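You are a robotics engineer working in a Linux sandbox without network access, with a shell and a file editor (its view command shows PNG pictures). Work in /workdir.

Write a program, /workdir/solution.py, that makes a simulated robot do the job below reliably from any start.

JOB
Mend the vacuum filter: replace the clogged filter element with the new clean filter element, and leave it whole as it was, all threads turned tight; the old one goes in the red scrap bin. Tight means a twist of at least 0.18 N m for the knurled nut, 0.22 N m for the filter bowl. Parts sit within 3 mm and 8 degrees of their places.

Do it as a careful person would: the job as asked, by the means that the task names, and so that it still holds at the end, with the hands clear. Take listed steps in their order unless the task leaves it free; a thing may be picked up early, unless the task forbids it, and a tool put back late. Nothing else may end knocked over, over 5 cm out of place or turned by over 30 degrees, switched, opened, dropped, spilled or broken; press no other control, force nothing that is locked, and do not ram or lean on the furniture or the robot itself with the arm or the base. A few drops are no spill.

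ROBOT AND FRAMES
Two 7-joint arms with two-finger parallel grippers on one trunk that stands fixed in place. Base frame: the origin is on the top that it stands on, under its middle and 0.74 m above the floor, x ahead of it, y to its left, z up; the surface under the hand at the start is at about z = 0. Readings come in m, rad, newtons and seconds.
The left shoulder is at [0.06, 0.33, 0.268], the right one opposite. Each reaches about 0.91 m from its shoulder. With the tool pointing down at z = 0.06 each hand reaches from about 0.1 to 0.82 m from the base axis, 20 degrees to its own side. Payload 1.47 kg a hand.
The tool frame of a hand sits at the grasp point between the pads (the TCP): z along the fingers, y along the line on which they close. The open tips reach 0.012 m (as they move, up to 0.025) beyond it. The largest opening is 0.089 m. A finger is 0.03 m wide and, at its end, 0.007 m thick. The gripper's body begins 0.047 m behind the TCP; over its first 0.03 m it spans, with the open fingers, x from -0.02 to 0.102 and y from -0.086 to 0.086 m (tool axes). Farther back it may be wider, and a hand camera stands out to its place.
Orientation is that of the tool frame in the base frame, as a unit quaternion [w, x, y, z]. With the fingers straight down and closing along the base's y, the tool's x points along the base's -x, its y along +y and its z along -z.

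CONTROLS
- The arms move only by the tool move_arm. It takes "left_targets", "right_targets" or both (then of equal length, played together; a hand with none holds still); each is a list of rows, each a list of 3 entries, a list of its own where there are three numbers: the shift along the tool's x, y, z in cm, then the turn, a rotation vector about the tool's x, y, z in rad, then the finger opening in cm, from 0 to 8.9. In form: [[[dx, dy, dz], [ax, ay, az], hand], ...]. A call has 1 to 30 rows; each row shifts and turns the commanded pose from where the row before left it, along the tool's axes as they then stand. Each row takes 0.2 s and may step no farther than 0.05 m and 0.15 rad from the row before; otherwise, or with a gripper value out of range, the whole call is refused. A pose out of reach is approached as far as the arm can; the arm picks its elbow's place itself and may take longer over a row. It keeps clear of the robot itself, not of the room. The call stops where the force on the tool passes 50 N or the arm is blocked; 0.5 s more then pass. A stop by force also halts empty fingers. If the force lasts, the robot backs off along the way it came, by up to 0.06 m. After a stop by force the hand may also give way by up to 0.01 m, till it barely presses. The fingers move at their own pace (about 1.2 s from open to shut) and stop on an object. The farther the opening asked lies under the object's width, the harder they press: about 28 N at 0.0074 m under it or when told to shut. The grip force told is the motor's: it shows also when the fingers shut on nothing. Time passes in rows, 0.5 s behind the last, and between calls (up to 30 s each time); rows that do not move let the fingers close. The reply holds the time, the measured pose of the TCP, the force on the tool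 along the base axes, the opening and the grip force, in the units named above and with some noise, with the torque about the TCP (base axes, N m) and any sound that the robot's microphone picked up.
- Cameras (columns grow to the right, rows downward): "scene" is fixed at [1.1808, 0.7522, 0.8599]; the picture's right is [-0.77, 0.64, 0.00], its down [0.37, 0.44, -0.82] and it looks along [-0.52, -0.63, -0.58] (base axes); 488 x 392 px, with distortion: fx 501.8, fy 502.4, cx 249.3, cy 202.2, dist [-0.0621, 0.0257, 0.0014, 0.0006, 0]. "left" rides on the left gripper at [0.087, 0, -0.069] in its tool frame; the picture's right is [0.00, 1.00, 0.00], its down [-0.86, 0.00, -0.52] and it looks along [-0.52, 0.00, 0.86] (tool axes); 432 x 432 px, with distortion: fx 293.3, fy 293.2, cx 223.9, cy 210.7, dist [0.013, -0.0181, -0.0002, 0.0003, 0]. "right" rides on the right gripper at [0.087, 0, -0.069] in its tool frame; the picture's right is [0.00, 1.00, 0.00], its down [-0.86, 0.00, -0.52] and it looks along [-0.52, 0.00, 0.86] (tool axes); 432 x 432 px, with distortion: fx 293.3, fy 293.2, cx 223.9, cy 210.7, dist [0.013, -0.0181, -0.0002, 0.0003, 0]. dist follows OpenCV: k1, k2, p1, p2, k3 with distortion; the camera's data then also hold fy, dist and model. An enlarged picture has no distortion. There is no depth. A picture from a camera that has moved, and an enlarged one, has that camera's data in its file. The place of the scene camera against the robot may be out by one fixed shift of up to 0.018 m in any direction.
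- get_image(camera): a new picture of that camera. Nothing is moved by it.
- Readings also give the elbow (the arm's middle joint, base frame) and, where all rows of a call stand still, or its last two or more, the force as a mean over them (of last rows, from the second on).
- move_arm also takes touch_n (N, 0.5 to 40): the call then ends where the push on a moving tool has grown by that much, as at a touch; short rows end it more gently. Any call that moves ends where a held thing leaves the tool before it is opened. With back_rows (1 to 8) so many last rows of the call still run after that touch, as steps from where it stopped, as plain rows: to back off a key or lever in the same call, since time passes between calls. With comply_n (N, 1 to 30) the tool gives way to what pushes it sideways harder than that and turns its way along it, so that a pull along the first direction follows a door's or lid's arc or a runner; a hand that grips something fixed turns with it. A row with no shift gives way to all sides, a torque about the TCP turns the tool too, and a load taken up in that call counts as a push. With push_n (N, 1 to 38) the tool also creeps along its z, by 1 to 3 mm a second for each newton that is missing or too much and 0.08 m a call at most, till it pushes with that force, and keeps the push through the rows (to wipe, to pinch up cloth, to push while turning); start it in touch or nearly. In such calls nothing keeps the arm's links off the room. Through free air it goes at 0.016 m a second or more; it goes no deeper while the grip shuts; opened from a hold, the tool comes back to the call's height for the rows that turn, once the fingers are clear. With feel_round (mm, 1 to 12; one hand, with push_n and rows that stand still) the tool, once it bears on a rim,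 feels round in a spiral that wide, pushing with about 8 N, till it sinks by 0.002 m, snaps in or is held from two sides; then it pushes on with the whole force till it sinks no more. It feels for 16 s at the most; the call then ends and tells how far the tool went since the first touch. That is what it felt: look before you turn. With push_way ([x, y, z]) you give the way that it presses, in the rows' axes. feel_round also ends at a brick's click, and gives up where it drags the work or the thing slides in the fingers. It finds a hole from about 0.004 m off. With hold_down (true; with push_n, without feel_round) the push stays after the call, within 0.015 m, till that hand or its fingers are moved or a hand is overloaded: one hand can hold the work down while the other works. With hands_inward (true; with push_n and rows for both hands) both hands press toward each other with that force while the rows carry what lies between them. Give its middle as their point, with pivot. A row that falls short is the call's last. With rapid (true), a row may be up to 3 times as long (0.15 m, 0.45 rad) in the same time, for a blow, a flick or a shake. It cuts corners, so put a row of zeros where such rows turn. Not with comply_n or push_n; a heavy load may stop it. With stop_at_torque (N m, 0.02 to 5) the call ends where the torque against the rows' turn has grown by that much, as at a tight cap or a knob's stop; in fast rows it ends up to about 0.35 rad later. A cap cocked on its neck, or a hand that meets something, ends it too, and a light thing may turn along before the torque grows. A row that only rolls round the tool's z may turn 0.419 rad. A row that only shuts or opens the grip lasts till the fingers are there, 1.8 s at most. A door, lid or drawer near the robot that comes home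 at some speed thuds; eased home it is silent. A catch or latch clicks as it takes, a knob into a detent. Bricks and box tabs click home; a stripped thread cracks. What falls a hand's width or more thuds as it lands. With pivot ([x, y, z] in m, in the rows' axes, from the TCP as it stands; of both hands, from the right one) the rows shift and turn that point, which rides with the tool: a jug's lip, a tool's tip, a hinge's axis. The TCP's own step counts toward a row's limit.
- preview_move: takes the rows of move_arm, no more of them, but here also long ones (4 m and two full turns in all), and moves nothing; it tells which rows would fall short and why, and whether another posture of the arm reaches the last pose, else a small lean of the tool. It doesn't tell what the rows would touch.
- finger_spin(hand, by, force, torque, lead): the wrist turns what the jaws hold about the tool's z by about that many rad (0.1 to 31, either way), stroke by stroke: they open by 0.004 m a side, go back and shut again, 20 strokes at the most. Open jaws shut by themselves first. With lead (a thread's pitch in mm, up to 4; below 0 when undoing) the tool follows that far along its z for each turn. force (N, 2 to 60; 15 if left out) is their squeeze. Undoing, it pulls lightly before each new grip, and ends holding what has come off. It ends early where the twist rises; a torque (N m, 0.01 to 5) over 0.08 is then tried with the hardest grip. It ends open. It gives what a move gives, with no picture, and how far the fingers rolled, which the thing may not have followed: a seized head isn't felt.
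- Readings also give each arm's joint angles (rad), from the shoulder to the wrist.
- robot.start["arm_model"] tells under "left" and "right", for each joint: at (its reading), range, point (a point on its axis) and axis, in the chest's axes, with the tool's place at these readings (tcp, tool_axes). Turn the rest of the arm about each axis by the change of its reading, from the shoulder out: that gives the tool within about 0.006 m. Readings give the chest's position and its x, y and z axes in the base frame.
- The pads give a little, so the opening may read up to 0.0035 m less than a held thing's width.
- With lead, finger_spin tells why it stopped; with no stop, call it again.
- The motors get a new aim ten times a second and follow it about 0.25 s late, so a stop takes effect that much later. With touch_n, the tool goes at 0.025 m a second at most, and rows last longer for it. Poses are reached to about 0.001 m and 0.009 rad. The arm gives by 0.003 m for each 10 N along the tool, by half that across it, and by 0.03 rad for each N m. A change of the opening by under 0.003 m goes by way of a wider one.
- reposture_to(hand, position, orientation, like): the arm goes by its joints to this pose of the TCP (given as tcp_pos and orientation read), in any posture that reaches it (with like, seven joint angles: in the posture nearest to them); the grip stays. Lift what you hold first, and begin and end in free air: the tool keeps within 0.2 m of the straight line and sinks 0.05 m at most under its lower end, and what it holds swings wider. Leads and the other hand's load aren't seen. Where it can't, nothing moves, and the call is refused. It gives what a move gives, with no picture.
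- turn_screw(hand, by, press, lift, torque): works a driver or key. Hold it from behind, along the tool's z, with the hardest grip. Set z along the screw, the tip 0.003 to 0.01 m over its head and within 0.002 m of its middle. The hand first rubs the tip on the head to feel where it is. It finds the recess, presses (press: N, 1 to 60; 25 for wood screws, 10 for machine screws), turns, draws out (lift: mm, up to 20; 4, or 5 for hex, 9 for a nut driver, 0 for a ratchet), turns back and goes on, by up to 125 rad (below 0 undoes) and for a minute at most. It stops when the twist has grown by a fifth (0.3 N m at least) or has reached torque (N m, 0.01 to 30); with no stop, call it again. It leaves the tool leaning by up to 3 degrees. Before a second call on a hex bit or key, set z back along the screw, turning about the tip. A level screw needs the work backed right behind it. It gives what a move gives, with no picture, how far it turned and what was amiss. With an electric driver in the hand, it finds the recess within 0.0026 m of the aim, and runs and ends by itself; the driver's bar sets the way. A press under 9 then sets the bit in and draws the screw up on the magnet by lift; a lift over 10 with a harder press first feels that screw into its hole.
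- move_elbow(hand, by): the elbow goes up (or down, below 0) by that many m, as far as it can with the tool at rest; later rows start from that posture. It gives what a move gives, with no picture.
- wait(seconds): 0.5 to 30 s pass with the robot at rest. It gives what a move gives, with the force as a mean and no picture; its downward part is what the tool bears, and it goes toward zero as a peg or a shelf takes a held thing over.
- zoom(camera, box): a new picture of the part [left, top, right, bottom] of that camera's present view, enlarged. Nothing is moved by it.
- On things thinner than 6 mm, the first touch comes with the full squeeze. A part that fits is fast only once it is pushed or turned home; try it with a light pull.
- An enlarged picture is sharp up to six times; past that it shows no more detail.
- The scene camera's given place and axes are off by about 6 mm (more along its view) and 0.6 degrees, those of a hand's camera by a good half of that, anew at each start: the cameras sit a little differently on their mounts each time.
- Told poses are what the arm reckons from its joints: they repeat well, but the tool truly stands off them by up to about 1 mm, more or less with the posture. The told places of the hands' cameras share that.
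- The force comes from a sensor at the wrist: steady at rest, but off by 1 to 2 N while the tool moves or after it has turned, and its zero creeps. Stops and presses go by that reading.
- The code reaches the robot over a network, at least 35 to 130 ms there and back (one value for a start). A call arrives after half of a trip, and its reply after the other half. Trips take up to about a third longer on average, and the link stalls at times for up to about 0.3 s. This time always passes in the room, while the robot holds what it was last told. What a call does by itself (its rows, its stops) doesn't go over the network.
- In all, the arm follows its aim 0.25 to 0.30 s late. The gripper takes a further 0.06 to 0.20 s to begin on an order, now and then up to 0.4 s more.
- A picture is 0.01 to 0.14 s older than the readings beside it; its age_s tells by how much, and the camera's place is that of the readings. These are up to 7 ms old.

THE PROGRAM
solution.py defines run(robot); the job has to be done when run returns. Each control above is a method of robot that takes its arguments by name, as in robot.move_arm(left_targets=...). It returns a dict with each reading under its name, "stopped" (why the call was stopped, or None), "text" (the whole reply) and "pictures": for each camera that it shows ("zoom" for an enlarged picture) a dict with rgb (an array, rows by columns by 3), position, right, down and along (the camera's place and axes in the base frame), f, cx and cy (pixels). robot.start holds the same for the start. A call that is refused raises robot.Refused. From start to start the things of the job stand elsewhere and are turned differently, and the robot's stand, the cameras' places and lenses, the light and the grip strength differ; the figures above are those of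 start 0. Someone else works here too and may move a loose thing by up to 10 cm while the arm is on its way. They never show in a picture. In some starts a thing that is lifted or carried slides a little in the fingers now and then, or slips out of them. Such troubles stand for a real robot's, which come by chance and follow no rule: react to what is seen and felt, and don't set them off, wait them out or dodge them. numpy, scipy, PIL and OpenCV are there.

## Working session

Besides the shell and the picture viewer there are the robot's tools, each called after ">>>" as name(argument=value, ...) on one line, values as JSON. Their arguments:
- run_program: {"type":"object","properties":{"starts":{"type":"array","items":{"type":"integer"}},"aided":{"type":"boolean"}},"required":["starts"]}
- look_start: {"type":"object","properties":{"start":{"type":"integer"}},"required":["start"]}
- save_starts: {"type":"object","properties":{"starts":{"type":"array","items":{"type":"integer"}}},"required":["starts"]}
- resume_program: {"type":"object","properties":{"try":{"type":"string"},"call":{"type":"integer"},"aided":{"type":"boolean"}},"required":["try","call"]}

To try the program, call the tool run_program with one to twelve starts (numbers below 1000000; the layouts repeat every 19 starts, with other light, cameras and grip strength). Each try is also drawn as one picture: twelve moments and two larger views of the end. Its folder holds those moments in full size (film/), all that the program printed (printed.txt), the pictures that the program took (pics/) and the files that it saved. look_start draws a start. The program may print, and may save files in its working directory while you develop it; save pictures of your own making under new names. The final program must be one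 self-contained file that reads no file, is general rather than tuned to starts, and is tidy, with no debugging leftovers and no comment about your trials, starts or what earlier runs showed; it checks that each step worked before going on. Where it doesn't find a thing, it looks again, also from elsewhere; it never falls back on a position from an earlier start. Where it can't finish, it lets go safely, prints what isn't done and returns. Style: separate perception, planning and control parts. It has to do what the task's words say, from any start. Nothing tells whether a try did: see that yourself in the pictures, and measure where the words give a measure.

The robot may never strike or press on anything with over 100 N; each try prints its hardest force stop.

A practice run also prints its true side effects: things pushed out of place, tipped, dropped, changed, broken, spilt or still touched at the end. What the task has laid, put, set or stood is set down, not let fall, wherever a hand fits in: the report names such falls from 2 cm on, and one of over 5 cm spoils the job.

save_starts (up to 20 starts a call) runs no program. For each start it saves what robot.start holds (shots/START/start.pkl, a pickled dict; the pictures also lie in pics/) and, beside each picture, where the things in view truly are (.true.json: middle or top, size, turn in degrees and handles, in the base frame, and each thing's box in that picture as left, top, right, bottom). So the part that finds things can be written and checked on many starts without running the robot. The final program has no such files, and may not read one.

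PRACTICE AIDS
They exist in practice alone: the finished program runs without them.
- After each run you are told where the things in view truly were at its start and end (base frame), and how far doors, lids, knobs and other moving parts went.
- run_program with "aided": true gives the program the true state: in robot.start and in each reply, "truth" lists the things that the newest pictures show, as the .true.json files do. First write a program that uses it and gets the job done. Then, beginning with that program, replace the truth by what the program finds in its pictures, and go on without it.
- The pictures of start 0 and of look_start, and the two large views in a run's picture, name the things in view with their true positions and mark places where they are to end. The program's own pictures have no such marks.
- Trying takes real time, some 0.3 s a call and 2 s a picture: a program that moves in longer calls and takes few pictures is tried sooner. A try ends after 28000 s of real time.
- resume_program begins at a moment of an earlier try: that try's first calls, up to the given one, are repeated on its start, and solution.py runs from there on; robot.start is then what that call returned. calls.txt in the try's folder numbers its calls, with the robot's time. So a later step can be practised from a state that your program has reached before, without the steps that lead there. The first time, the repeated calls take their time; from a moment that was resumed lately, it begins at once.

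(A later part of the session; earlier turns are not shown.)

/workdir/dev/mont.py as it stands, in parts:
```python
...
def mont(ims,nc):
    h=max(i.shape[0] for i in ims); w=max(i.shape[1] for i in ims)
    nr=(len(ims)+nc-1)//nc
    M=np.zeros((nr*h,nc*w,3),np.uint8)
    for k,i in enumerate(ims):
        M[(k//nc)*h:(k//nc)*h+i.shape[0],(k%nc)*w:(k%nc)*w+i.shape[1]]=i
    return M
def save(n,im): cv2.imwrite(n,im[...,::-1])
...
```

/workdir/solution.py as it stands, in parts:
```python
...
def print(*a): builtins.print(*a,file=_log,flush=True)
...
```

```bash
cd /workdir; ls; ls dev runs; cat dev/lib0.py; cat dev/mont.py dev/pics.py; nproc; free -g
```

```text
dev
pics
runs
shots
solution.py
start0
dev:
lib0.py
m.png
m0.png
m1.png
m2.png
m3.png
m4.png
mont.py
pics.py

runs:
002_start7
003_start3
004_start3
005_start3
006_start10
006_start3
007_start3
008_start3
009_start3
010_start3
011_start12
011_start14
011_start15
011_start17
011_start23
011_start31
011_start33
011_start34
011_start36
011_start4
011_start42
011_start50
012_start19
012_start20
012_start21
012_start22
012_start24
012_start25
012_start26
012_start27
012_start28
012_start29
012_start30
012_start32
013_start12
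013_start14
013_start15
013_start16
013_start17
013_start35
013_start37
013_start4
013_start9
import numpy as np, cv2, pickle, time
from scipy.spatial.transform import Rotation as Rot
np.set_printoptions(precision=4,suppress=True,linewidth=200)
def quatR(q): return Rot.from_quat([q[1],q[2],q[3],q[0]]).as_matrix()
def down(yaw): # yaw = direction of the tool's x (camera side)
    c,s=np.cos(yaw),np.sin(yaw)
    return np.array([[c,s,0],[s,-c,0],[0,0,-1.]])
class Arm:
    def __init__(s,robot,side):
        s.r=robot; s.side=side; s.last=robot.start
        if side+'_tcp_pos' not in s.last: s.last=robot.wait(seconds=0.5)
        s.gap=s.last[side+'_finger_gap'] if s.last[side+'_finger_force']<3 else 0; s.cp=s.p; s.cR=s.R
    def get(s,k): return np.array(s.last[s.side+'_'+k])
    @property
    def p(s): return s.get('tcp_pos')
    @property
    def R(s): return quatR(s.get('orientation'))
    def show(s,tag=''):
        R=s.R
        ex={k[:14]:(v[:110] if isinstance(v,str) else v) for k,v in s.last.items() if not k.startswith(('left','right','chest','stopped in')) and k not in('text','pictures','truth','time_s') and v is not None}
        print(tag,'t',s.last['time_s'],'p',s.p,'yaw %.3f'%np.arctan2(R[1,0],R[0,0]),'z',R[:2,2],'F',s.get('wrist_force'),'T',s.get('torque'),'gap',s.get('finger_gap'),s.get('finger_force'),'q7',s.get('joint angles')[6],list(ex.items()))
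    def rows(s,rows,**k):
        s.last=s.r.move_arm(**{s.side+'_targets':rows},**k)
        for r in rows:
            s.cp=s.cp+s.cR@np.array(r[0])/100; s.cR=s.cR@Rot.from_rotvec(r[1]).as_matrix()
        if s.last['stopped'] or 'push_n' in k:
            s.cp=np.r_[s.cp[:2],s.p[2]] if np.linalg.norm(s.cp[:2]-s.p[:2])<0.002 else s.p
            rv=Rot.from_matrix(s.cR.T@s.R).as_rotvec(); s.cR=s.cR@Rot.from_rotvec([0,0,rv[2]]).as_matrix()
        return s.last
    def roll(s,ang,dz=0,per=0.41,pre=0,**k):
        n=int(np.ceil(abs(ang)/per))
        return s.rows([[[0,0,0],[0,0,0],s.gap*100]]*pre+[[[0,0,dz*100/n],[0,0,ang/n],s.gap*100]]*n,**k)
    def go(s,p=None,R=None,gap=None,step=0.04,still=0,**k):
        p=s.cp if p is None else np.array(p); R=s.cR if R is None else R
        if gap is not None: s.gap=gap
        p0,R0=s.cp,s.cR
        rv=Rot.from_matrix(R0.T@R).as_rotvec()
        n=max(1,int(np.ceil(max(np.linalg.norm(p-p0)/step,np.linalg.norm(rv)/0.14))))
        rows=[]
        for i in range(n):
            Ri=R0@Rot.from_rotvec(rv*i/n).as_matrix()
            rows.append([(Ri.T@(p-p0)/n*100).tolist(),(rv/n).tolist(),min(8.9,s.gap*100)])
        rows+=[[[0,0,0],[0,0,0],min(8.9,s.gap*100)]]*still
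        for i in range(0,len(rows),30):
            s.rows(rows[i:i+30],**k)
            if s.last['stopped']: break
        return s.last
    def grip(s,g):
        s.gap=g; return s.rows([[[0,0,0],[0,0,0],g*100]])
    def call(s,name,**k):
        s.last=getattr(s.r,name)(hand=s.side,**k); s.cp=s.p; s.cR=s.R; return s.last
def truth(robot,cam='scene'):
    r=robot.get_image(camera=cam)
    return {t['name']:t for t in r['truth']}
def pt(robot,names,cam='scene'):
    T=truth(robot,cam)
    for n in T:
        if any(k in n for k in names): print('    ',n,{k:v for k,v in T[n].items() if k in('centre','yaw','tilt','foot_top_z')})
def project(pic,P):
    d=np.asarray(P,float)-pic['position']
    z=d@pic['along']
    return np.stack([pic['f']*(d@pic['right'])/z+pic['cx'],pic['f']*(d@pic['down'])/z+pic['cy']],-1)
def zoomat(robot,cam,P,rad):
    pic=robot.get_image(camera=cam)['pictures'][cam]
    u=project(pic,P); h=rad*pic['f']/((np.array(P)-pic['position'])@pic['along'])
    H,W=pic['rgb'].shape[:2]
    h=min(h,H/2); u=np.clip(u,h,[W-h,H-h])
    return robot.zoom(camera=cam,box=[int(u[0]-h),int(u[1]-h),int(u[0]+h),int(u[1]+h)])['pictures']['zoom']
import builtins
_log=open('log.txt','w')
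def print(*a): builtins.print(*a,file=_log,flush=True)
Z=np.array([0,0,1.])
def unscrew(a,pitch,open_gap,n):
    for i in range(n):
        a.grip(0.0); z=a.cp[2]; f0=a.get('wrist_force')[2]
        a.go(a.cp+0.0015*Z)
        a.roll(-4.6,-pitch*4.6/6.283); a.show('turned')
        if a.get('wrist_force')[2]-f0>-1.6:
            a.go(a.cp+0.002*Z); a.show('pull')
            if a.get('wrist_force')[2]-f0>-2.5: return True
        a.go(np.r_[a.cp[:2],z+pitch*4.6/6.283])
        a.gap=open_gap; a.roll(4.6,pre=2)
def setdown(a,B,z):
    a.go(B+a.cp[2]*Z,down(np.pi))
    a.go(B+(z+0.005)*Z)
    a.go(B+(z-0.01)*Z,touch_n=3,step=0.002); a.show('touch')
def fine(a,p,R=None,**k):
    R=a.cR if R is None else R
    a.go(p,R,**k)
    for i in range(2):
        e=np.linalg.norm(a.p-p); er=Rot.from_matrix(R.T@a.R).magnitude()
        if e<0.0004 and er<0.005: break
        a.cp=a.p; a.cR=a.R; a.go(p,R)
def screw(a,pitch,open_gap,n,name,tq):
    for i in range(n):
        if i: a.grip(0.0)
        z=a.cp[2]
        if i<1: a.go(a.cp-0.0007*Z); a.show('press')
        a.roll(4.6,pitch*4.6/6.283,stop_at_torque=tq); a.show('turned'); 
        if a.last['stopped']: print(a.last['stopped']); pt(a.r,[name],'right'); return
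        if i<2: pt(a.r,[name],'right')
        if i<1: a.go(np.r_[a.cp[:2],z-pitch*4.6/6.283])
        a.gap=open_gap; a.roll(-4.6,pre=2)
import pickle,numpy as np,cv2
def mont(ims,nc):
    h=max(i.shape[0] for i in ims); w=max(i.shape[1] for i in ims)
    nr=(len(ims)+nc-1)//nc
    M=np.zeros((nr*h,nc*w,3),np.uint8)
    for k,i in enumerate(ims):
        M[(k//nc)*h:(k//nc)*h+i.shape[0],(k%nc)*w:(k%nc)*w+i.shape[1]]=i
    return M
def save(n,im): cv2.imwrite(n,im[...,::-1])
if __name__=='__main__':
    for g in range(5):
        ims=[]
        for s in range(g*4,min(19,g*4+4)):
            p=pickle.load(open(f'shots/{s}/start.pkl','rb'))
            for c in ('scene','right','left'):
                im=p['pictures'][c]['rgb'].copy()
                cv2.putText(im,f'{s} {c}',(5,20),0,0.6,(0,255,0),2)
                ims.append(im)
        save(f'dev/m{g}.png',mont(ims,3))
import sys,glob; sys.path.insert(0,'/workdir/dev')
from mont import *
run=glob.glob(f'/workdir/runs/{int(sys.argv[1]):03d}_*')[0]
pat=sys.argv[2] if len(sys.argv)>2 else '*'
fs=[f for p in pat.split(',') for f in sorted(glob.glob(f'{run}/pics/{p}.png')) if '/000_' not in f or p.startswith('000')]
nc=int(sys.argv[3]) if len(sys.argv)>3 else 3
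sc=float(sys.argv[4]) if len(sys.argv)>4 else 1
ims=[]
for f in fs:
    im=cv2.imread(f)[...,::-1].copy(); im=cv2.resize(im,None,fx=sc,fy=sc,interpolation=cv2.INTER_AREA); cv2.putText(im,f.split('/')[-1][:-4],(3,14),0,0.5,(0,255,0),1); ims.append(im)
save('/workdir/dev/m.png',mont(ims,nc)); print(len(fs))
2
               total        used        free      shared  buff/cache   available
Mem:               3           0           2           0           0           3
Swap:              0           0           0
```

```bash
cd /workdir; sed -n '/def run/,$p' solution.py; ls runs/012_start19 runs/012_start19/pics; cat runs/012_start*/log.txt runs/013_start*/log.txt | head -40; python3 -c "
import numpy,scipy,cv2,PIL;print(numpy.__version__,scipy.__version__,cv2.__version__,PIL.__version__)"
```

```text
def run(robot):
    a=Arm(robot,'right'); l=Arm(robot,'left')
    for t in robot.start['truth']:
        if 'centre' in t: T[t['name']]=np.array(t['centre'])*[1,1,0]
    for h,s in((l,1),(a,-1)):
        shot(h,'start')
        sg=np.sign(yaw(h)-az(h,h.p))
        goto(h,[0.32,0.25*s,0.44],sg*2.36)
        for k in range(4):
            turn(h,sg*(2.36-k*1.571)); shot(h,'home')
        h.show()
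    F=T['filter bowl']
    goto(l,[0.3,0.42,0.44],0)
    goto(a,F+0.4*Z,-2.36)
    for k in range(4):
        turn(a,-2.36+k*1.571); shot(a,'over')
    a.show()
    goto(a,F+0.16*Z,2.1)
    for k in range(3):
        turn(a,2.1-k*2.1); shot(a,'filter',F+0.11*Z,0.04); a.show()
    shot(a,'filterfull')
    E=T['clean filter element']
    goto(a,F+0.3*Z,-1); goto(a,E+0.3*Z,-1)
    a.go(E+0.19*Z); a.show(); shot(a,'elemfull'); E=T['clean filter element']; shot(a,'elem',E+0.04*Z,0.05)
    pickle.dump(dict(D=D,start=robot.start),open('data.pkl','wb'))
runs/012_start19:
calls.txt
data.pkl
film
film.png
log.txt
pics
printed.txt
solution.py

runs/012_start19/pics:
000_left.json
000_left.png
000_right.json
000_right.png
000_scene.json
000_scene.png
001_left.json
001_left.png
003_left.json
003_left.png
005_left.json
005_left.png
007_left.json
007_left.png
010_left.json
010_left.png
011_right.json
011_right.png
013_right.json
013_right.png
015_right.json
015_right.png
017_right.json
017_right.png
020_right.json
020_right.png
024_right.json
024_right.png
026_right.json
026_right.png
028_right.json
028_right.png
030_right.json
030_right.png
033_zoom.json
033_zoom.png
035_zoom.json
035_zoom.png
037_zoom.json
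037_zoom.png
038_right.json
038_right.png
043_right.json
043_right.png
044_zoom.json
044_zoom.png
 t 6.3 p [0.3202 0.2499 0.44  ] yaw 2.058 z [0.001  0.0017] F [ 0.8 -0.4 -2. ] T [ 0.05  0.15 -0.08] gap 0.0888 0.1 q7 1.772 []
 t 12.5 p [ 0.3196 -0.2496  0.44  ] yaw -2.062 z [ 0.0055 -0.0014] F [-0.8  1.7 -1.4] T [-0.23 -0.12  0.01] gap 0.0888 0.1 q7 1.503 []
 t 22.8 p [ 0.58   -0.0405  0.4001] yaw 2.867 z [-0.0017  0.0023] F [ 0.   0.3 -0.4] T [-0.06  0.    0.  ] gap 0.0888 0.0 q7 -2.613 []
 t 24.9 p [ 0.5797 -0.0396  0.16  ] yaw 2.608 z [-0.0077  0.0021] F [-0.4  1.3 -0.5] T [-0.18 -0.08  0.01] gap 0.0888 0.1 q7 -2.602 []
 t 26.9 p [ 0.5799 -0.0396  0.1603] yaw 0.505 z [-0.0024  0.0014] F [-1.5  3.3 -2.9] T [-0.49 -0.24  0.  ] gap 0.0888 0.0 q7 -0.583 []
 t 28.9 p [ 0.579  -0.0394  0.1605] yaw -1.593 z [ 0.0028 -0.    ] F [-1.1  2.3 -2. ] T [-0.33 -0.16  0.01] gap 0.0888 0.0 q7 1.473 []
 t 33.9 p [ 0.4585 -0.031   0.1899] yaw -0.360 z [0.0007 0.0039] F [-1.6  3.4 -3.1] T [-0.49 -0.24 -0.01] gap 0.0888 0.0 q7 0.264 []
 t 6.6 p [0.3201 0.2499 0.4397] yaw 2.055 z [0. 0.] F [ 0.  -0.1  0. ] T [ 0.01  0.01 -0.01] gap 0.0888 0.0 q7 1.909 []
 t 14.6 p [ 0.3336 -0.2181  0.4196] yaw -1.977 z [0.0106 0.0022] F [-0.8  0.7  0.5] T [-0.1  -0.13  0.  ] gap 0.0888 0.1 q7 1.642 [('stops so far', 1)]
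 t 25.3 p [ 0.5802 -0.0399  0.4021] yaw 2.863 z [0.0031 0.0076] F [-0.1  0.4  0.1] T [-0.06 -0.02  0.01] gap 0.0888 0.0 q7 -2.543 [('stops so far', 1)]
 t 27.4 p [ 0.5814 -0.0398  0.1619] yaw 2.605 z [0.0093 0.0037] F [-0.5  0.6  0. ] T [-0.09 -0.08  0.01] gap 0.0888 0.1 q7 -2.447 [('stops so far', 1)]
 t 29.4 p [ 0.5819 -0.0396  0.1622] yaw 0.501 z [0.0097 0.0025] F [-1.7  0.7  0.3] T [-0.1  -0.22  0.02] gap 0.0888 0.1 q7 -0.489 [('stops so far', 1)]
 t 31.4 p [ 0.5823 -0.0389  0.1621] yaw -1.596 z [ 0.0099 -0.0015] F [-1.2  0.4  0.4] T [-0.07 -0.18  0.02] gap 0.0888 0.0 q7 1.525 [('stops so far', 1)]
 t 36.6 p [0.5291 0.0421 0.1912] yaw -0.325 z [0.0072 0.0069] F [-1.5  0.7  0.4] T [-0.1  -0.21  0.  ] gap 0.0888 0.1 q7 0.483 [('stops so far', 1)]
 t 7.0 p [0.3205 0.2498 0.4402] yaw -2.657 z [-0.0019 -0.0005] F [ 0.2 -0.2  0.4] T [ 0.05  0.04 -0.01] gap 0.0888 0.0 q7 -2.059 []
 t 13.9 p [ 0.3196 -0.2497  0.4399] yaw -2.062 z [-0.0017 -0.001 ] F [ 0.6  1.2 -0.5] T [-0.18  0.09  0.02] gap 0.0888 0.0 q7 1.742 []
 t 27.4 p [0.2897 0.1803 0.4   ] yaw -2.778 z [-0.0012 -0.0043] F [-0.5 -0.4  0.3] T [ 0.05 -0.07  0.  ] gap 0.0888 0.0 q7 -2.56 []
 t 29.3 p [0.2903 0.1792 0.1602] yaw -3.036 z [-0.006  -0.0003] F [-0.3 -0.2  0.1] T [ 0.02 -0.05  0.  ] gap 0.0888 0.2 q7 -2.41 []
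 t 31.3 p [0.29   0.1798 0.1608] yaw 1.145 z [0.0006 0.0028] F [ 0.8  1.8 -0.8] T [-0.29  0.13  0.05] gap 0.0888 0.1 q7 -0.482 []
 t 33.2 p [0.2899 0.179  0.1607] yaw -0.956 z [ 0.0045 -0.0001] F [ 0.8  1.9 -0.9] T [-0.31  0.13  0.04] gap 0.0888 0.1 q7 1.487 []
 t 38.7 p [ 0.1908 -0.026   0.1903] yaw 0.168 z [-0.0058 -0.0025] F [ 1.2  2.  -0.7] T [-0.31  0.19  0.06] gap 0.0888 0.0 q7 0.29 []
 t 6.3 p [0.3198 0.2501 0.4403] yaw 2.059 z [0. 0.] F [ 0.7  0.3 -0.1] T [-0.03  0.1   0.02] gap 0.0887 0.1 q7 1.751 []
 t 12.2 p [ 0.3202 -0.2503  0.44  ] yaw -2.062 z [ 0.001  -0.0017] F [-2.  -0.8  3. ] T [ 0.06 -0.35 -0.04] gap 0.0887 0.1 q7 2.03 []
 t 21.5 p [ 0.2901 -0.0697  0.4   ] yaw -3.082 z [-0.0021  0.0019] F [ 0.2 -0.2 -0.4] T [ 0.03  0.04 -0.01] gap 0.0887 0.0 q7 -2.365 []
 t 23.4 p [ 0.2899 -0.071   0.1602] yaw 2.945 z [ 0.0018 -0.0022] F [-0.3 -0.2  0.4] T [ 0.   -0.03 -0.01] gap 0.0887 0.1 q7 -2.122 []
 t 25.3 p [ 0.2901 -0.0701  0.1604] yaw 0.841 z [0. 0.] F [-3.8 -1.6  5.2] T [ 0.12 -0.66 -0.06] gap 0.0887 0.1 q7 -0.126 []
 t 27.1 p [ 0.2901 -0.0706  0.1605] yaw -1.257 z [-0.0016  0.0012] F [-3.  -1.3  4.6] T [ 0.1  -0.52 -0.06] gap 0.0887 0.1 q7 1.824 []
 t 33.0 p [ 0.1629 -0.2539  0.2262] yaw -0.362 z [-0.0059  0.0011] F [-4.2 -1.8  5.3] T [ 0.15 -0.72 -0.06] gap 0.0887 0.1 q7 0.555 []
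 t 6.8 p [0.3201 0.2499 0.4395] yaw 2.057 z [ 0.0007 -0.0027] F [0.3 0.2 0.1] T [-0.06  0.08 -0.01] gap 0.0889 0.1 q7 1.852 []
 t 13.3 p [ 0.3197 -0.2496  0.4396] yaw -2.059 z [0.0017 0.001 ] F [0.3 0.2 0.1] T [ 0.    0.04 -0.03] gap 0.0889 0.0 q7 2.121 []
 t 24.7 p [ 0.3903 -0.0703  0.4   ] yaw 3.021 z [0.0002 0.004 ] F [ 0.3  0.3 -0.2] T [-0.03  0.04 -0.01] gap 0.0889 0.1 q7 -2.396 []
 t 26.7 p [ 0.3904 -0.0696  0.1604] yaw 2.770 z [-0.0012  0.0043] F [0.5 0.  0.5] T [0.   0.06 0.  ] gap 0.0889 0.1 q7 -2.129 []
 t 28.7 p [ 0.3906 -0.0697  0.1599] yaw 0.660 z [ 0.0051 -0.0025] F [0.6 0.5 0.2] T [-0.02  0.06 -0.05] gap 0.0889 0.1 q7 -0.017 []
 t 30.9 p [ 0.3901 -0.0701  0.16  ] yaw -1.434 z [0.0028 0.0002] F [0.5 0.3 0.3] T [ 0.    0.06 -0.04] gap 0.0889 0.0 q7 2.063 []
 t 36.3 p [ 0.5192 -0.1061  0.1904] yaw -0.547 z [ 0.0033 -0.003 ] F [0.5 0.3 0.7] T [ 0.01  0.05 -0.05] gap 0.0889 0.1 q7 1.045 []
 t 5.8 p [0.3199 0.2504 0.4398] yaw 2.062 z [0.0027 0.0007] F [0.  0.2 0.1] T [-0.05  0.01 -0.01] gap 0.0888 0.0 q7 1.923 []
 t 11.7 p [ 0.3198 -0.2494  0.4398] yaw -2.059 z [ 0.0048 -0.0041] F [-0.9 -1.2 -0.5] T [ 0.19 -0.13  0.  ] gap 0.0888 0.2 q7 1.497 []
 t 22.2 p [ 0.5799 -0.0398  0.4009] yaw 2.869 z [-0.004   0.0005] F [-0.7 -0.2 -0.3] T [ 0.06 -0.09 -0.01] gap 0.0888 0.1 q7 -2.606 []
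 t 24.2 p [ 0.5805 -0.0401  0.1601] yaw 2.609 z [-0.0025 -0.0014] F [ 0.  -0.4 -0.4] T [0.06 0.01 0.  ] gap 0.0888 0.0 q7 -2.608 []
 t 26.1 p [ 0.5798 -0.0393  0.161 ] yaw 0.504 z [ 0.001  -0.0039] F [-1.7 -1.7 -1.5] T [ 0.27 -0.24  0.01] gap 0.0888 0.1 q7 -0.581 []
2.3.5 1.16.1 4.12.0 12.3.0
```

```bash
cd /workdir; grep -l "stops so far" runs/01[23]*/log.txt; sed -n 10,22p runs/012_start20/calls.txt | cut -c1-400; cat runs/012_start20/printed.txt | tail; sed -n '/^D=\[\]/,/def run/p' solution.py; grep -n "def " solution.py
```

```text
runs/012_start20/log.txt
runs/013_start16/log.txt
runs/013_start35/log.txt
10 6.8 s get_image
11 9.1 s move_arm
12 9.9 s move_arm
13 10.0 s get_image
14 11.5 s move_arm
15 11.6 s get_image
16 13.1 s move_arm
17 13.2 s get_image
18 14.6 s move_arm
19 14.8 s get_image
20 18.0 s move_arm
21 20.4 s move_arm
22 20.6 s get_image
D=[]
def shot(a,tag,P=None,rad=None):
    if P is None: r=a.r.get_image(camera=a.side); pic=r['pictures'][a.side]
    else:
        p0=a.r.start['pictures'][a.side]; R=a.R
        pic=dict(p0,position=a.p+R@[0.087,0,-0.069],right=R[:,1],down=R@[-0.856,0,-0.517],along=R@[-0.517,0,0.856])
        u=project(pic,P); h=min(215,rad*pic['f']/((np.array(P)-pic['position'])@pic['along'])); u=np.clip(u,h,431-h)
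        r=a.r.zoom(camera=a.side,box=[int(u[0]-h),int(u[1]-h),int(u[0]+h),int(u[1]+h)]); pic=r['pictures']['zoom']
    D.append(dict(tag=tag,side=a.side,pic=pic,p=a.p,R=a.R,gap=a.get('finger_gap'),q=a.get('joint angles'),truth=r['truth']))
    for t in r['truth']:
        if 'centre' in t: T[t['name']]=np.array(t['centre'])*[1,1,0]
T={}
def run(robot):
4:def quatR(q): return Rot.from_quat([q[1],q[2],q[3],q[0]]).as_matrix()
5:def down(yaw): # yaw = direction of the tool's x (camera side)
9:    def __init__(s,robot,side):
13:    def get(s,k): return np.array(s.last[s.side+'_'+k])
15:    def p(s): return s.get('tcp_pos')
17:    def R(s): return quatR(s.get('orientation'))
18:    def show(s,tag=''):
22:    def rows(s,rows,**k):
30:    def roll(s,ang,dz=0,per=0.41,pre=0,**k):
33:    def go(s,p=None,R=None,gap=None,step=0.04,still=0,**k):
48:    def grip(s,g):
50:    def call(s,name,**k):
52:def truth(robot,cam='scene'):
55:def pt(robot,names,cam='scene'):
59:def project(pic,P):
63:def zoomat(robot,cam,P,rad):
71:def print(*a): builtins.print(*a,file=_log,flush=True)
73:def unscrew(a,pitch,open_gap,n):
83:def setdown(a,B,z):
87:def fine(a,p,R=None,**k):
94:def screw(a,pitch,open_gap,n,name,tq):
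105:def az(a,p): d=np.array(p[:2])-SH[a.side]; return np.arctan2(d[1],d[0])
106:def yaw(a):
110:def turn(a,rho):
113:def goto(a,p,rho,gap=None):
119:def shot(a,tag,P=None,rad=None):
130:def run(robot):
```

```bash
cd /workdir; cat > dev/data.py <<'E'
import pickle,glob,numpy as np,cv2,sys
sys.path.insert(0,'/workdir/dev')
from mont import *
FS=sorted(glob.glob('/workdir/runs/01[23]_*/data.pkl'),key=lambda f:int(f.split('start')[1].split('/')[0])%19)
def sn(f): return int(f.split('start')[1].split('/')[0])
def load(n): return pickle.load(open([f for f in FS if sn(f)==n][0],'rb'))
E
python3 -c "
import sys;sys.path.insert(0,'dev')
from data import *
print([sn(f) for f in FS])
d=load(26)
ims=[d['start']['pictures']['scene']['rgb']]+[x['pic']['rgb'] for x in d['D'] if x['tag'] in('start','home','over')]
save('dev/m.png',mont([cv2.resize(i,None,fx=.62,fy=.62,interpolation=cv2.INTER_AREA) for i in ims],5))
for t in d['start']['truth']: print(t)
"
```

```text
[19, 20, 21, 22, 4, 24, 25, 26, 27, 28, 9, 29, 30, 12, 32, 14, 15, 16, 35, 17, 37]
{'name': 'clean filter element', 'centre': [0.031, -0.082, 0.028], 'size': [0.034, 0.034, 0.056], 'yaw': 27.0, 'tilt': 0, 'foot_top_z': [0.0, 0.056]}
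{'name': 'baffle cap', 'centre': [0.14, 0.08, 0.1], 'size': [0.041, 0.041, 0.012], 'yaw': -90.0, 'tilt': 0, 'foot_top_z': [0.094, 0.106]}
{'name': 'knurled nut', 'centre': [0.14, 0.08, 0.114], 'size': [0.026, 0.026, 0.016], 'yaw': -90.0, 'tilt': 0, 'foot_top_z': [0.106, 0.122]}
{'name': 'filter bowl', 'centre': [0.14, 0.08, 0.088], 'size': [0.056, 0.056, 0.092], 'yaw': -90.0, 'tilt': 0, 'foot_top_z': [0.042, 0.134]}
{'name': 'clogged filter element', 'centre': [0.14, 0.08, 0.07], 'size': [0.034, 0.034, 0.056], 'yaw': -90.0, 'tilt': 0, 'foot_top_z': [0.042, 0.098]}
{'name': 'leaflet', 'centre': [0.39, 0.2, 0.133], 'size': [0.42, 0.193, 0.265], 'yaw': -96.0, 'tilt': 0, 'foot_top_z': [0.0, 0.265]}
```

View /workdir/dev/m.png

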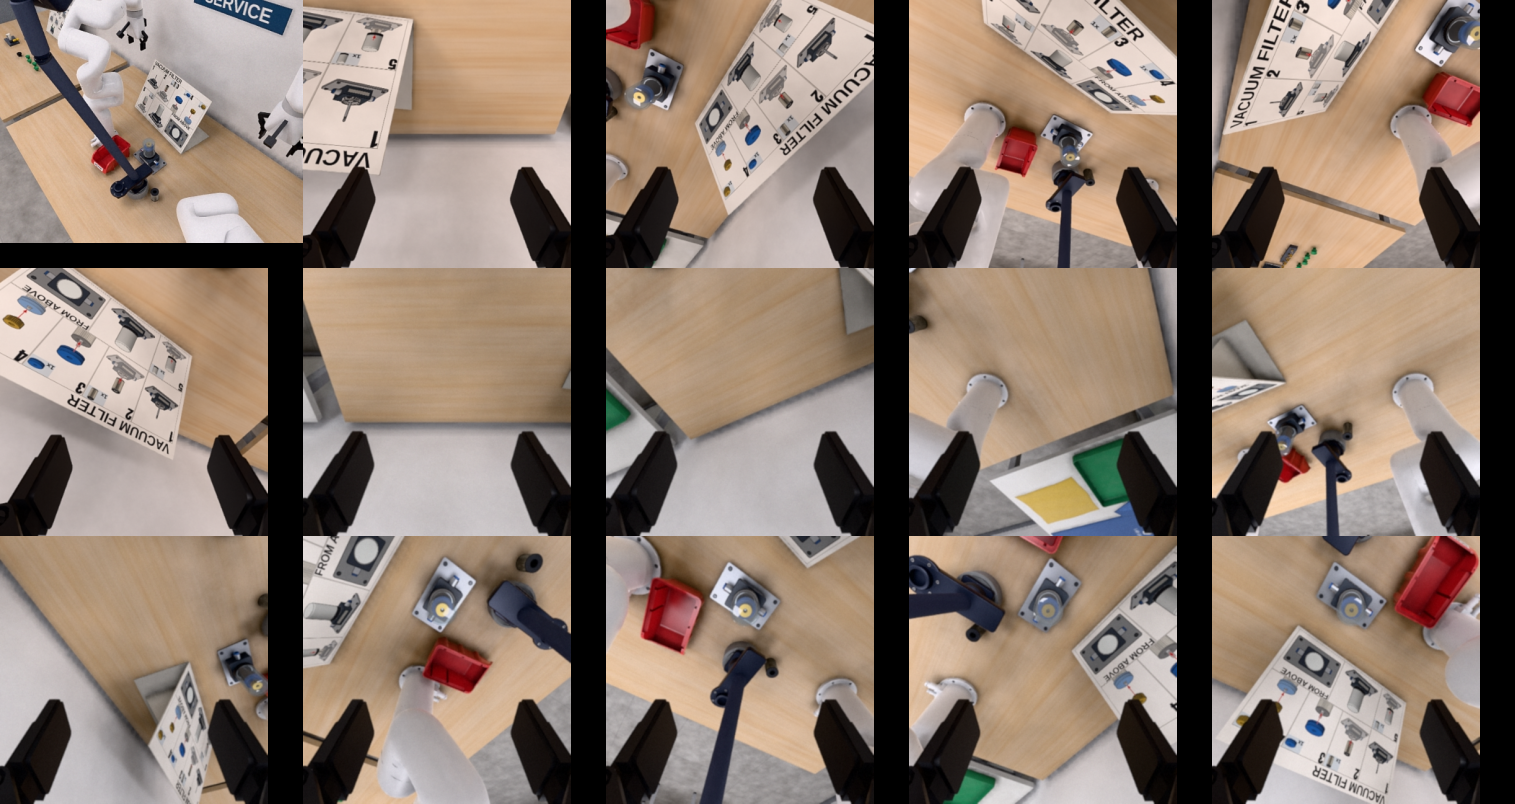

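```bash
cd /workdir; sed -n 104,118p solution.py; cut -c1-220 runs/013_start16/log.txt runs/013_start35/log.txt | head -20; python3 -c "
import sys;sys.path.insert(0,'dev')
from data import *
np.set_printoptions(precision=3,suppress=True)
for n in (20,16,35):
  d=load(n)
  print(n)
  for x in d['D'][:11]: print(x['tag'],x['side'],x['p'],x['q'])
d=load(20)
print(d['start']['arm_model'])
"
```

```text
SH={'left':np.array([0.06,0.33]),'right':np.array([0.06,-0.33])}
def az(a,p): d=np.array(p[:2])-SH[a.side]; return np.arctan2(d[1],d[0])
def yaw(a):
    q=a.get('joint angles')[6]*(1 if a.side=='left' else -1)
    y=np.arctan2(a.cR[1,0],a.cR[0,0]); g=az(a,a.p)+q
    return g+(y-g+np.pi)%(2*np.pi)-np.pi
def turn(a,rho):
    d=yaw(a)-(az(a,a.p)+rho)
    if abs(d)>0.01: a.roll(d)
def goto(a,p,rho,gap=None):
    y1=az(a,p)+rho; y0=yaw(a); p0=a.cp
    n=int(abs(y1-y0)//3)+1
    for i in range(1,n+1): a.go(p0+(np.array(p)-p0)*i/n,down(y0+(y1-y0)*i/n),gap=gap)
    if np.linalg.norm(a.p-a.cp)>0.003: print('short',a.last['text'][-400:]); a.cp=a.p; a.cR=a.R
D=[]
 t 6.0 p [0.3199 0.2498 0.4403] yaw 2.059 z [0.001  0.0017] F [-0.2  0.1  0.3] T [ 0.   -0.06  0.03] gap 0.0887 0.1 q7 1.897 []
 t 13.6 p [ 0.349  -0.1764  0.391 ] yaw -1.869 z [-0.0076 -0.0031] F [-0.1  0.   0.3] T [ 0.03 -0.05  0.04] gap 0.0887 0.0 q7 1.841 [('hardest press ', '58 N'), ('stops so far', 1)]
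 t 23.6 p [ 0.5798 -0.0394  0.3979] yaw 2.867 z [-0.009  -0.0068] F [ 0.   0.4 -0.5] T [-0.06 -0.01  0.01] gap 0.0887 0.0 q7 -2.471 [('hardest press ', '58 N'), ('stops so far', 1)]
short 2, 0.02]
right_finger_gap: 0.0887
right_finger_force: 0.1
right_joint angles: [-2.159, -0.557, 2.541, 1.588, 0.33, 1.11, -2.306]
right_elbow: [0.1908, -0.187, 0.494]
right joints allow a turn about the tool's z of: [5.76, -0.873]
chest position: [-0.0001, -0.0001, 0.268]
chest axes: [[1.0, 0.0, 0.0], [0.0, 1.0, 0.0], [0.0, 0.0, 1.0]]
hardest press of base, trunk or arm so far: 58 N
stops so far: 1
 t 25.7 p [ 0.5791 -0.0424  0.1578] yaw 2.609 z [-0.0032 -0.0116] F [ 0.2 -0.2  0.2] T [0.03 0.02 0.02] gap 0.0887 0.1 q7 -2.306 [('hardest press ', '58 N'), ('stops so far', 1)]
 t 27.6 p [ 0.5792 -0.0422  0.1579] yaw 0.497 z [-0.0034 -0.0029] F [0.1 0.1 0.3] T [ 0.03 -0.04  0.07] gap 0.0887 0.0 q7 -0.354 [('hardest press ', '58 N'), ('stops so far', 1)]
 t 29.4 p [ 0.5788 -0.0412  0.1582] yaw -1.596 z [-0.0058 -0.0112] F [-0.1  0.  -0.5] T [ 0.03 -0.05  0.06] gap 0.0887 0.0 q7 1.595 [('hardest press ', '58 N'), ('stops so far', 1)]
 t 34.3 p [ 0.4804 -0.0868  0.1901] yaw -0.476 z [-0.0039  0.0009] F [ 0.3  0.2 -0.2] T [ 0.   -0.01  0.07] gap 0.0887 0.0 q7 0.614 [('hardest press ', '58 N'), ('stops so far', 1)]
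 t 5.9 p [0.32   0.2495 0.4402] yaw 2.055 z [-0.001  -0.0017] F [-0.1  1.9  2.1] T [-0.28 -0.01 -0.01] gap 0.0888 0.1 q7 2.023 []
 t 12.7 p [ 0.3356 -0.212   0.389 ] yaw -1.953 z [0.0144 0.0001] F [-0.4  1.1 -0.1] T [-0.19 -0.07  0.01] gap 0.0888 0.1 q7 1.669 [('stops so far', 1)]
 t 22.6 p [ 0.5804 -0.0407  0.4023] yaw 2.861 z [0.009  0.0068] F [ 0.4 -0.1 -0.4] T [0.02 0.04 0.01] gap 0.0888 0.0 q7 -2.531 [('stops so far', 1)]
20
start left [0.369 0.13  0.339] [ 0.911 -0.389 -0.271  2.091 -0.103  1.428 -2.468]
home left [0.319 0.25  0.44 ] [ 0.73  -0.635 -0.241  1.962 -0.148  1.799 -2.155]
home left [0.32 0.25 0.44] [ 0.288 -0.606  0.007  1.965  0.003  1.78  -0.791]
home left [0.32  0.25  0.439] [-0.141 -0.628  0.25   1.955  0.15   1.803  0.579]
home left [0.32 0.25 0.44] [-0.6   -0.742  0.466  1.943  0.325  1.869  1.909]
start right [ 0.353 -0.169  0.387] [ 0.515 -0.463 -0.009  2.025 -0.003  1.578 -2.634]
home right [ 0.333 -0.219  0.419] [ 0.333 -0.565  0.033  2.005  0.017  1.695 -2.382]
home right [ 0.333 -0.218  0.419] [-0.072 -0.599  0.284  1.998  0.161  1.716 -0.983]
home right [ 0.333 -0.219  0.419] [-0.51  -0.709  0.513  1.983  0.333  1.782  0.368]
home right [ 0.334 -0.218  0.42 ] [-0.986 -0.937  0.649  1.95   0.559  1.95   1.642]
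over right [ 0.58  -0.041  0.401] [-2.222 -0.826  1.829  0.642  0.908  2.007  2.079]
16
start left [0.364 0.143 0.396] [ 0.901 -0.398 -0.264  1.934 -0.099  1.593 -2.487]
home left [0.32  0.251 0.44 ] [ 0.724 -0.637 -0.241  1.96  -0.145  1.798 -2.157]
home left [0.32 0.25 0.44] [ 0.283 -0.6    0.01   1.958  0.002  1.785 -0.789]
home left [0.32 0.25 0.44] [-0.147 -0.632  0.253  1.955  0.15   1.805  0.583]
home left [0.32 0.25 0.44] [-0.628 -0.75   0.478  1.941  0.333  1.876  1.897]
start right [ 0.362 -0.15   0.373] [ 0.63  -0.417 -0.072  2.028 -0.028  1.529 -2.574]
home right [ 0.349 -0.177  0.391] [ 0.456 -0.476  0.024  2.023  0.009  1.602 -2.37 ]
home right [ 0.348 -0.176  0.391] [ 0.141 -0.497  0.246  2.019  0.113  1.613 -0.911]
home right [ 0.349 -0.177  0.391] [-0.236 -0.569  0.487  2.014  0.255  1.646  0.497]
home right [ 0.349 -0.176  0.391] [-0.668 -0.744  0.7    1.991  0.456  1.751  1.841]
over right [ 0.58  -0.041  0.4  ] [-2.293 -0.778  2.086  0.595  0.719  1.983  2.14 ]
35
start left [0.354 0.168 0.403] [ 1.148 -0.513 -0.443  1.96  -0.213  1.651 -2.402]
home left [0.319 0.25  0.441] [ 0.953 -0.675 -0.354  1.951 -0.227  1.827 -2.046]
home left [0.32 0.25 0.44] [ 0.503 -0.613 -0.117  1.963 -0.068  1.784 -0.695]
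home left [0.32 0.25 0.44] [ 0.058 -0.609  0.14   1.958  0.08   1.789  0.675]
home left [0.32  0.249 0.44 ] [-0.398 -0.681  0.379  1.948  0.244  1.833  2.023]
start right [ 0.354 -0.166  0.327] [ 0.49  -0.483  0.014  2.215  0.007  1.41  -2.641]
home right [ 0.336 -0.213  0.389] [ 0.389 -0.581  0.01   2.107  0.005  1.607 -2.367]
home right [ 0.336 -0.213  0.389] [-0.005 -0.614  0.265  2.105  0.152  1.623 -0.965]
home right [ 0.336 -0.212  0.389] [-0.421 -0.714  0.499  2.091  0.328  1.686  0.396]
home right [ 0.336 -0.212  0.389] [-0.895 -0.948  0.668  2.058  0.559  1.852  1.669]
over right [ 0.58  -0.041  0.402] [-2.22  -0.805  1.885  0.651  0.853  1.988  2.086]
{'left': {'at': [0.91124, -0.38921, -0.27122, 2.09073, -0.10263, 1.42803, -2.46772], 'range': [[-3.05433, 3.05433], [-2.02458, 2.05949], [-3.05433, 3.05433], [-0.05236, 3.15905], [-3.05433, 3.05433], [-1.65806, 3.10669], [-3.05433, 3.05433]], 'point': [[0.06, 0.33, 0.0], [0.06, 0.33, 0.0], [-0.0081, 0.4178, 0.2711], [0.0317, 0.3895, 0.2903], [0.3101, 0.1773, 0.3178], [0.3101, 0.1773, 0.3178], [0.3694, 0.1298, 0.2208]], 'axis': [[0.0, 0.0, -1.0], [0.7902, 0.6128, 0.0], [0.2325, -0.2998, -0.9252], [0.6094, 0.7863, -0.1016], [-0.7733, 0.6178, 0.1424], [0.6241, 0.7813, -0.0002], [0.0002, 0.0001, 1.0]], 'slides': [False, False, False, False, False, False, False], 'tcp': [0.3694, 0.1298, 0.071], 'tool_axes': [[-1.0, 0.0001, 0.0002], [0.0001, 1.0, -0.0001], [-0.0002, -0.0001, -1.0]]}, 'right': {'at': [0.51522, -0.46234, -0.00925, 2.02441, -0.00401, 1.5783, -2.63335], 'range': [[-3.05433, 3.05433], [-2.02458, 2.05949], [-3.05433, 3.05433], [-0.05236, 3.15905], [-3.05433, 3.05433], [-1.65806, 3.10669], [-3.05433, 3.05433]], 'point': [[0.06, -0.33, 0.0], [0.06, -0.33, 0.0], [-0.0537, -0.3944, 0.2623], [-0.0126, -0.3717, 0.2857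], [0.2864, -0.206, 0.3661], [0.2864, -0.206, 0.3661], [0.3529, -0.169, 0.2692]], 'axis': [[0.0, 0.0, 1.0], [-0.4928, 0.8701, 0.0], [-0.3881, -0.2198, 0.895], [-0.4856, 0.8742, 0.0041], [0.8742, 0.4856, 0.0086], [-0.4856, 0.8742, 0.0001], [0.0009, 0.0006, -1.0]], 'slides': [False, False, False, False, False, False, False], 'tcp': [0.353, -0.1689, 0.1194], 'tool_axes': [[-1.0, 0.0012, -0.0009], [0.0012, 1.0, 0.0006], [0.0009, 0.0006, -1.0]]}}
```

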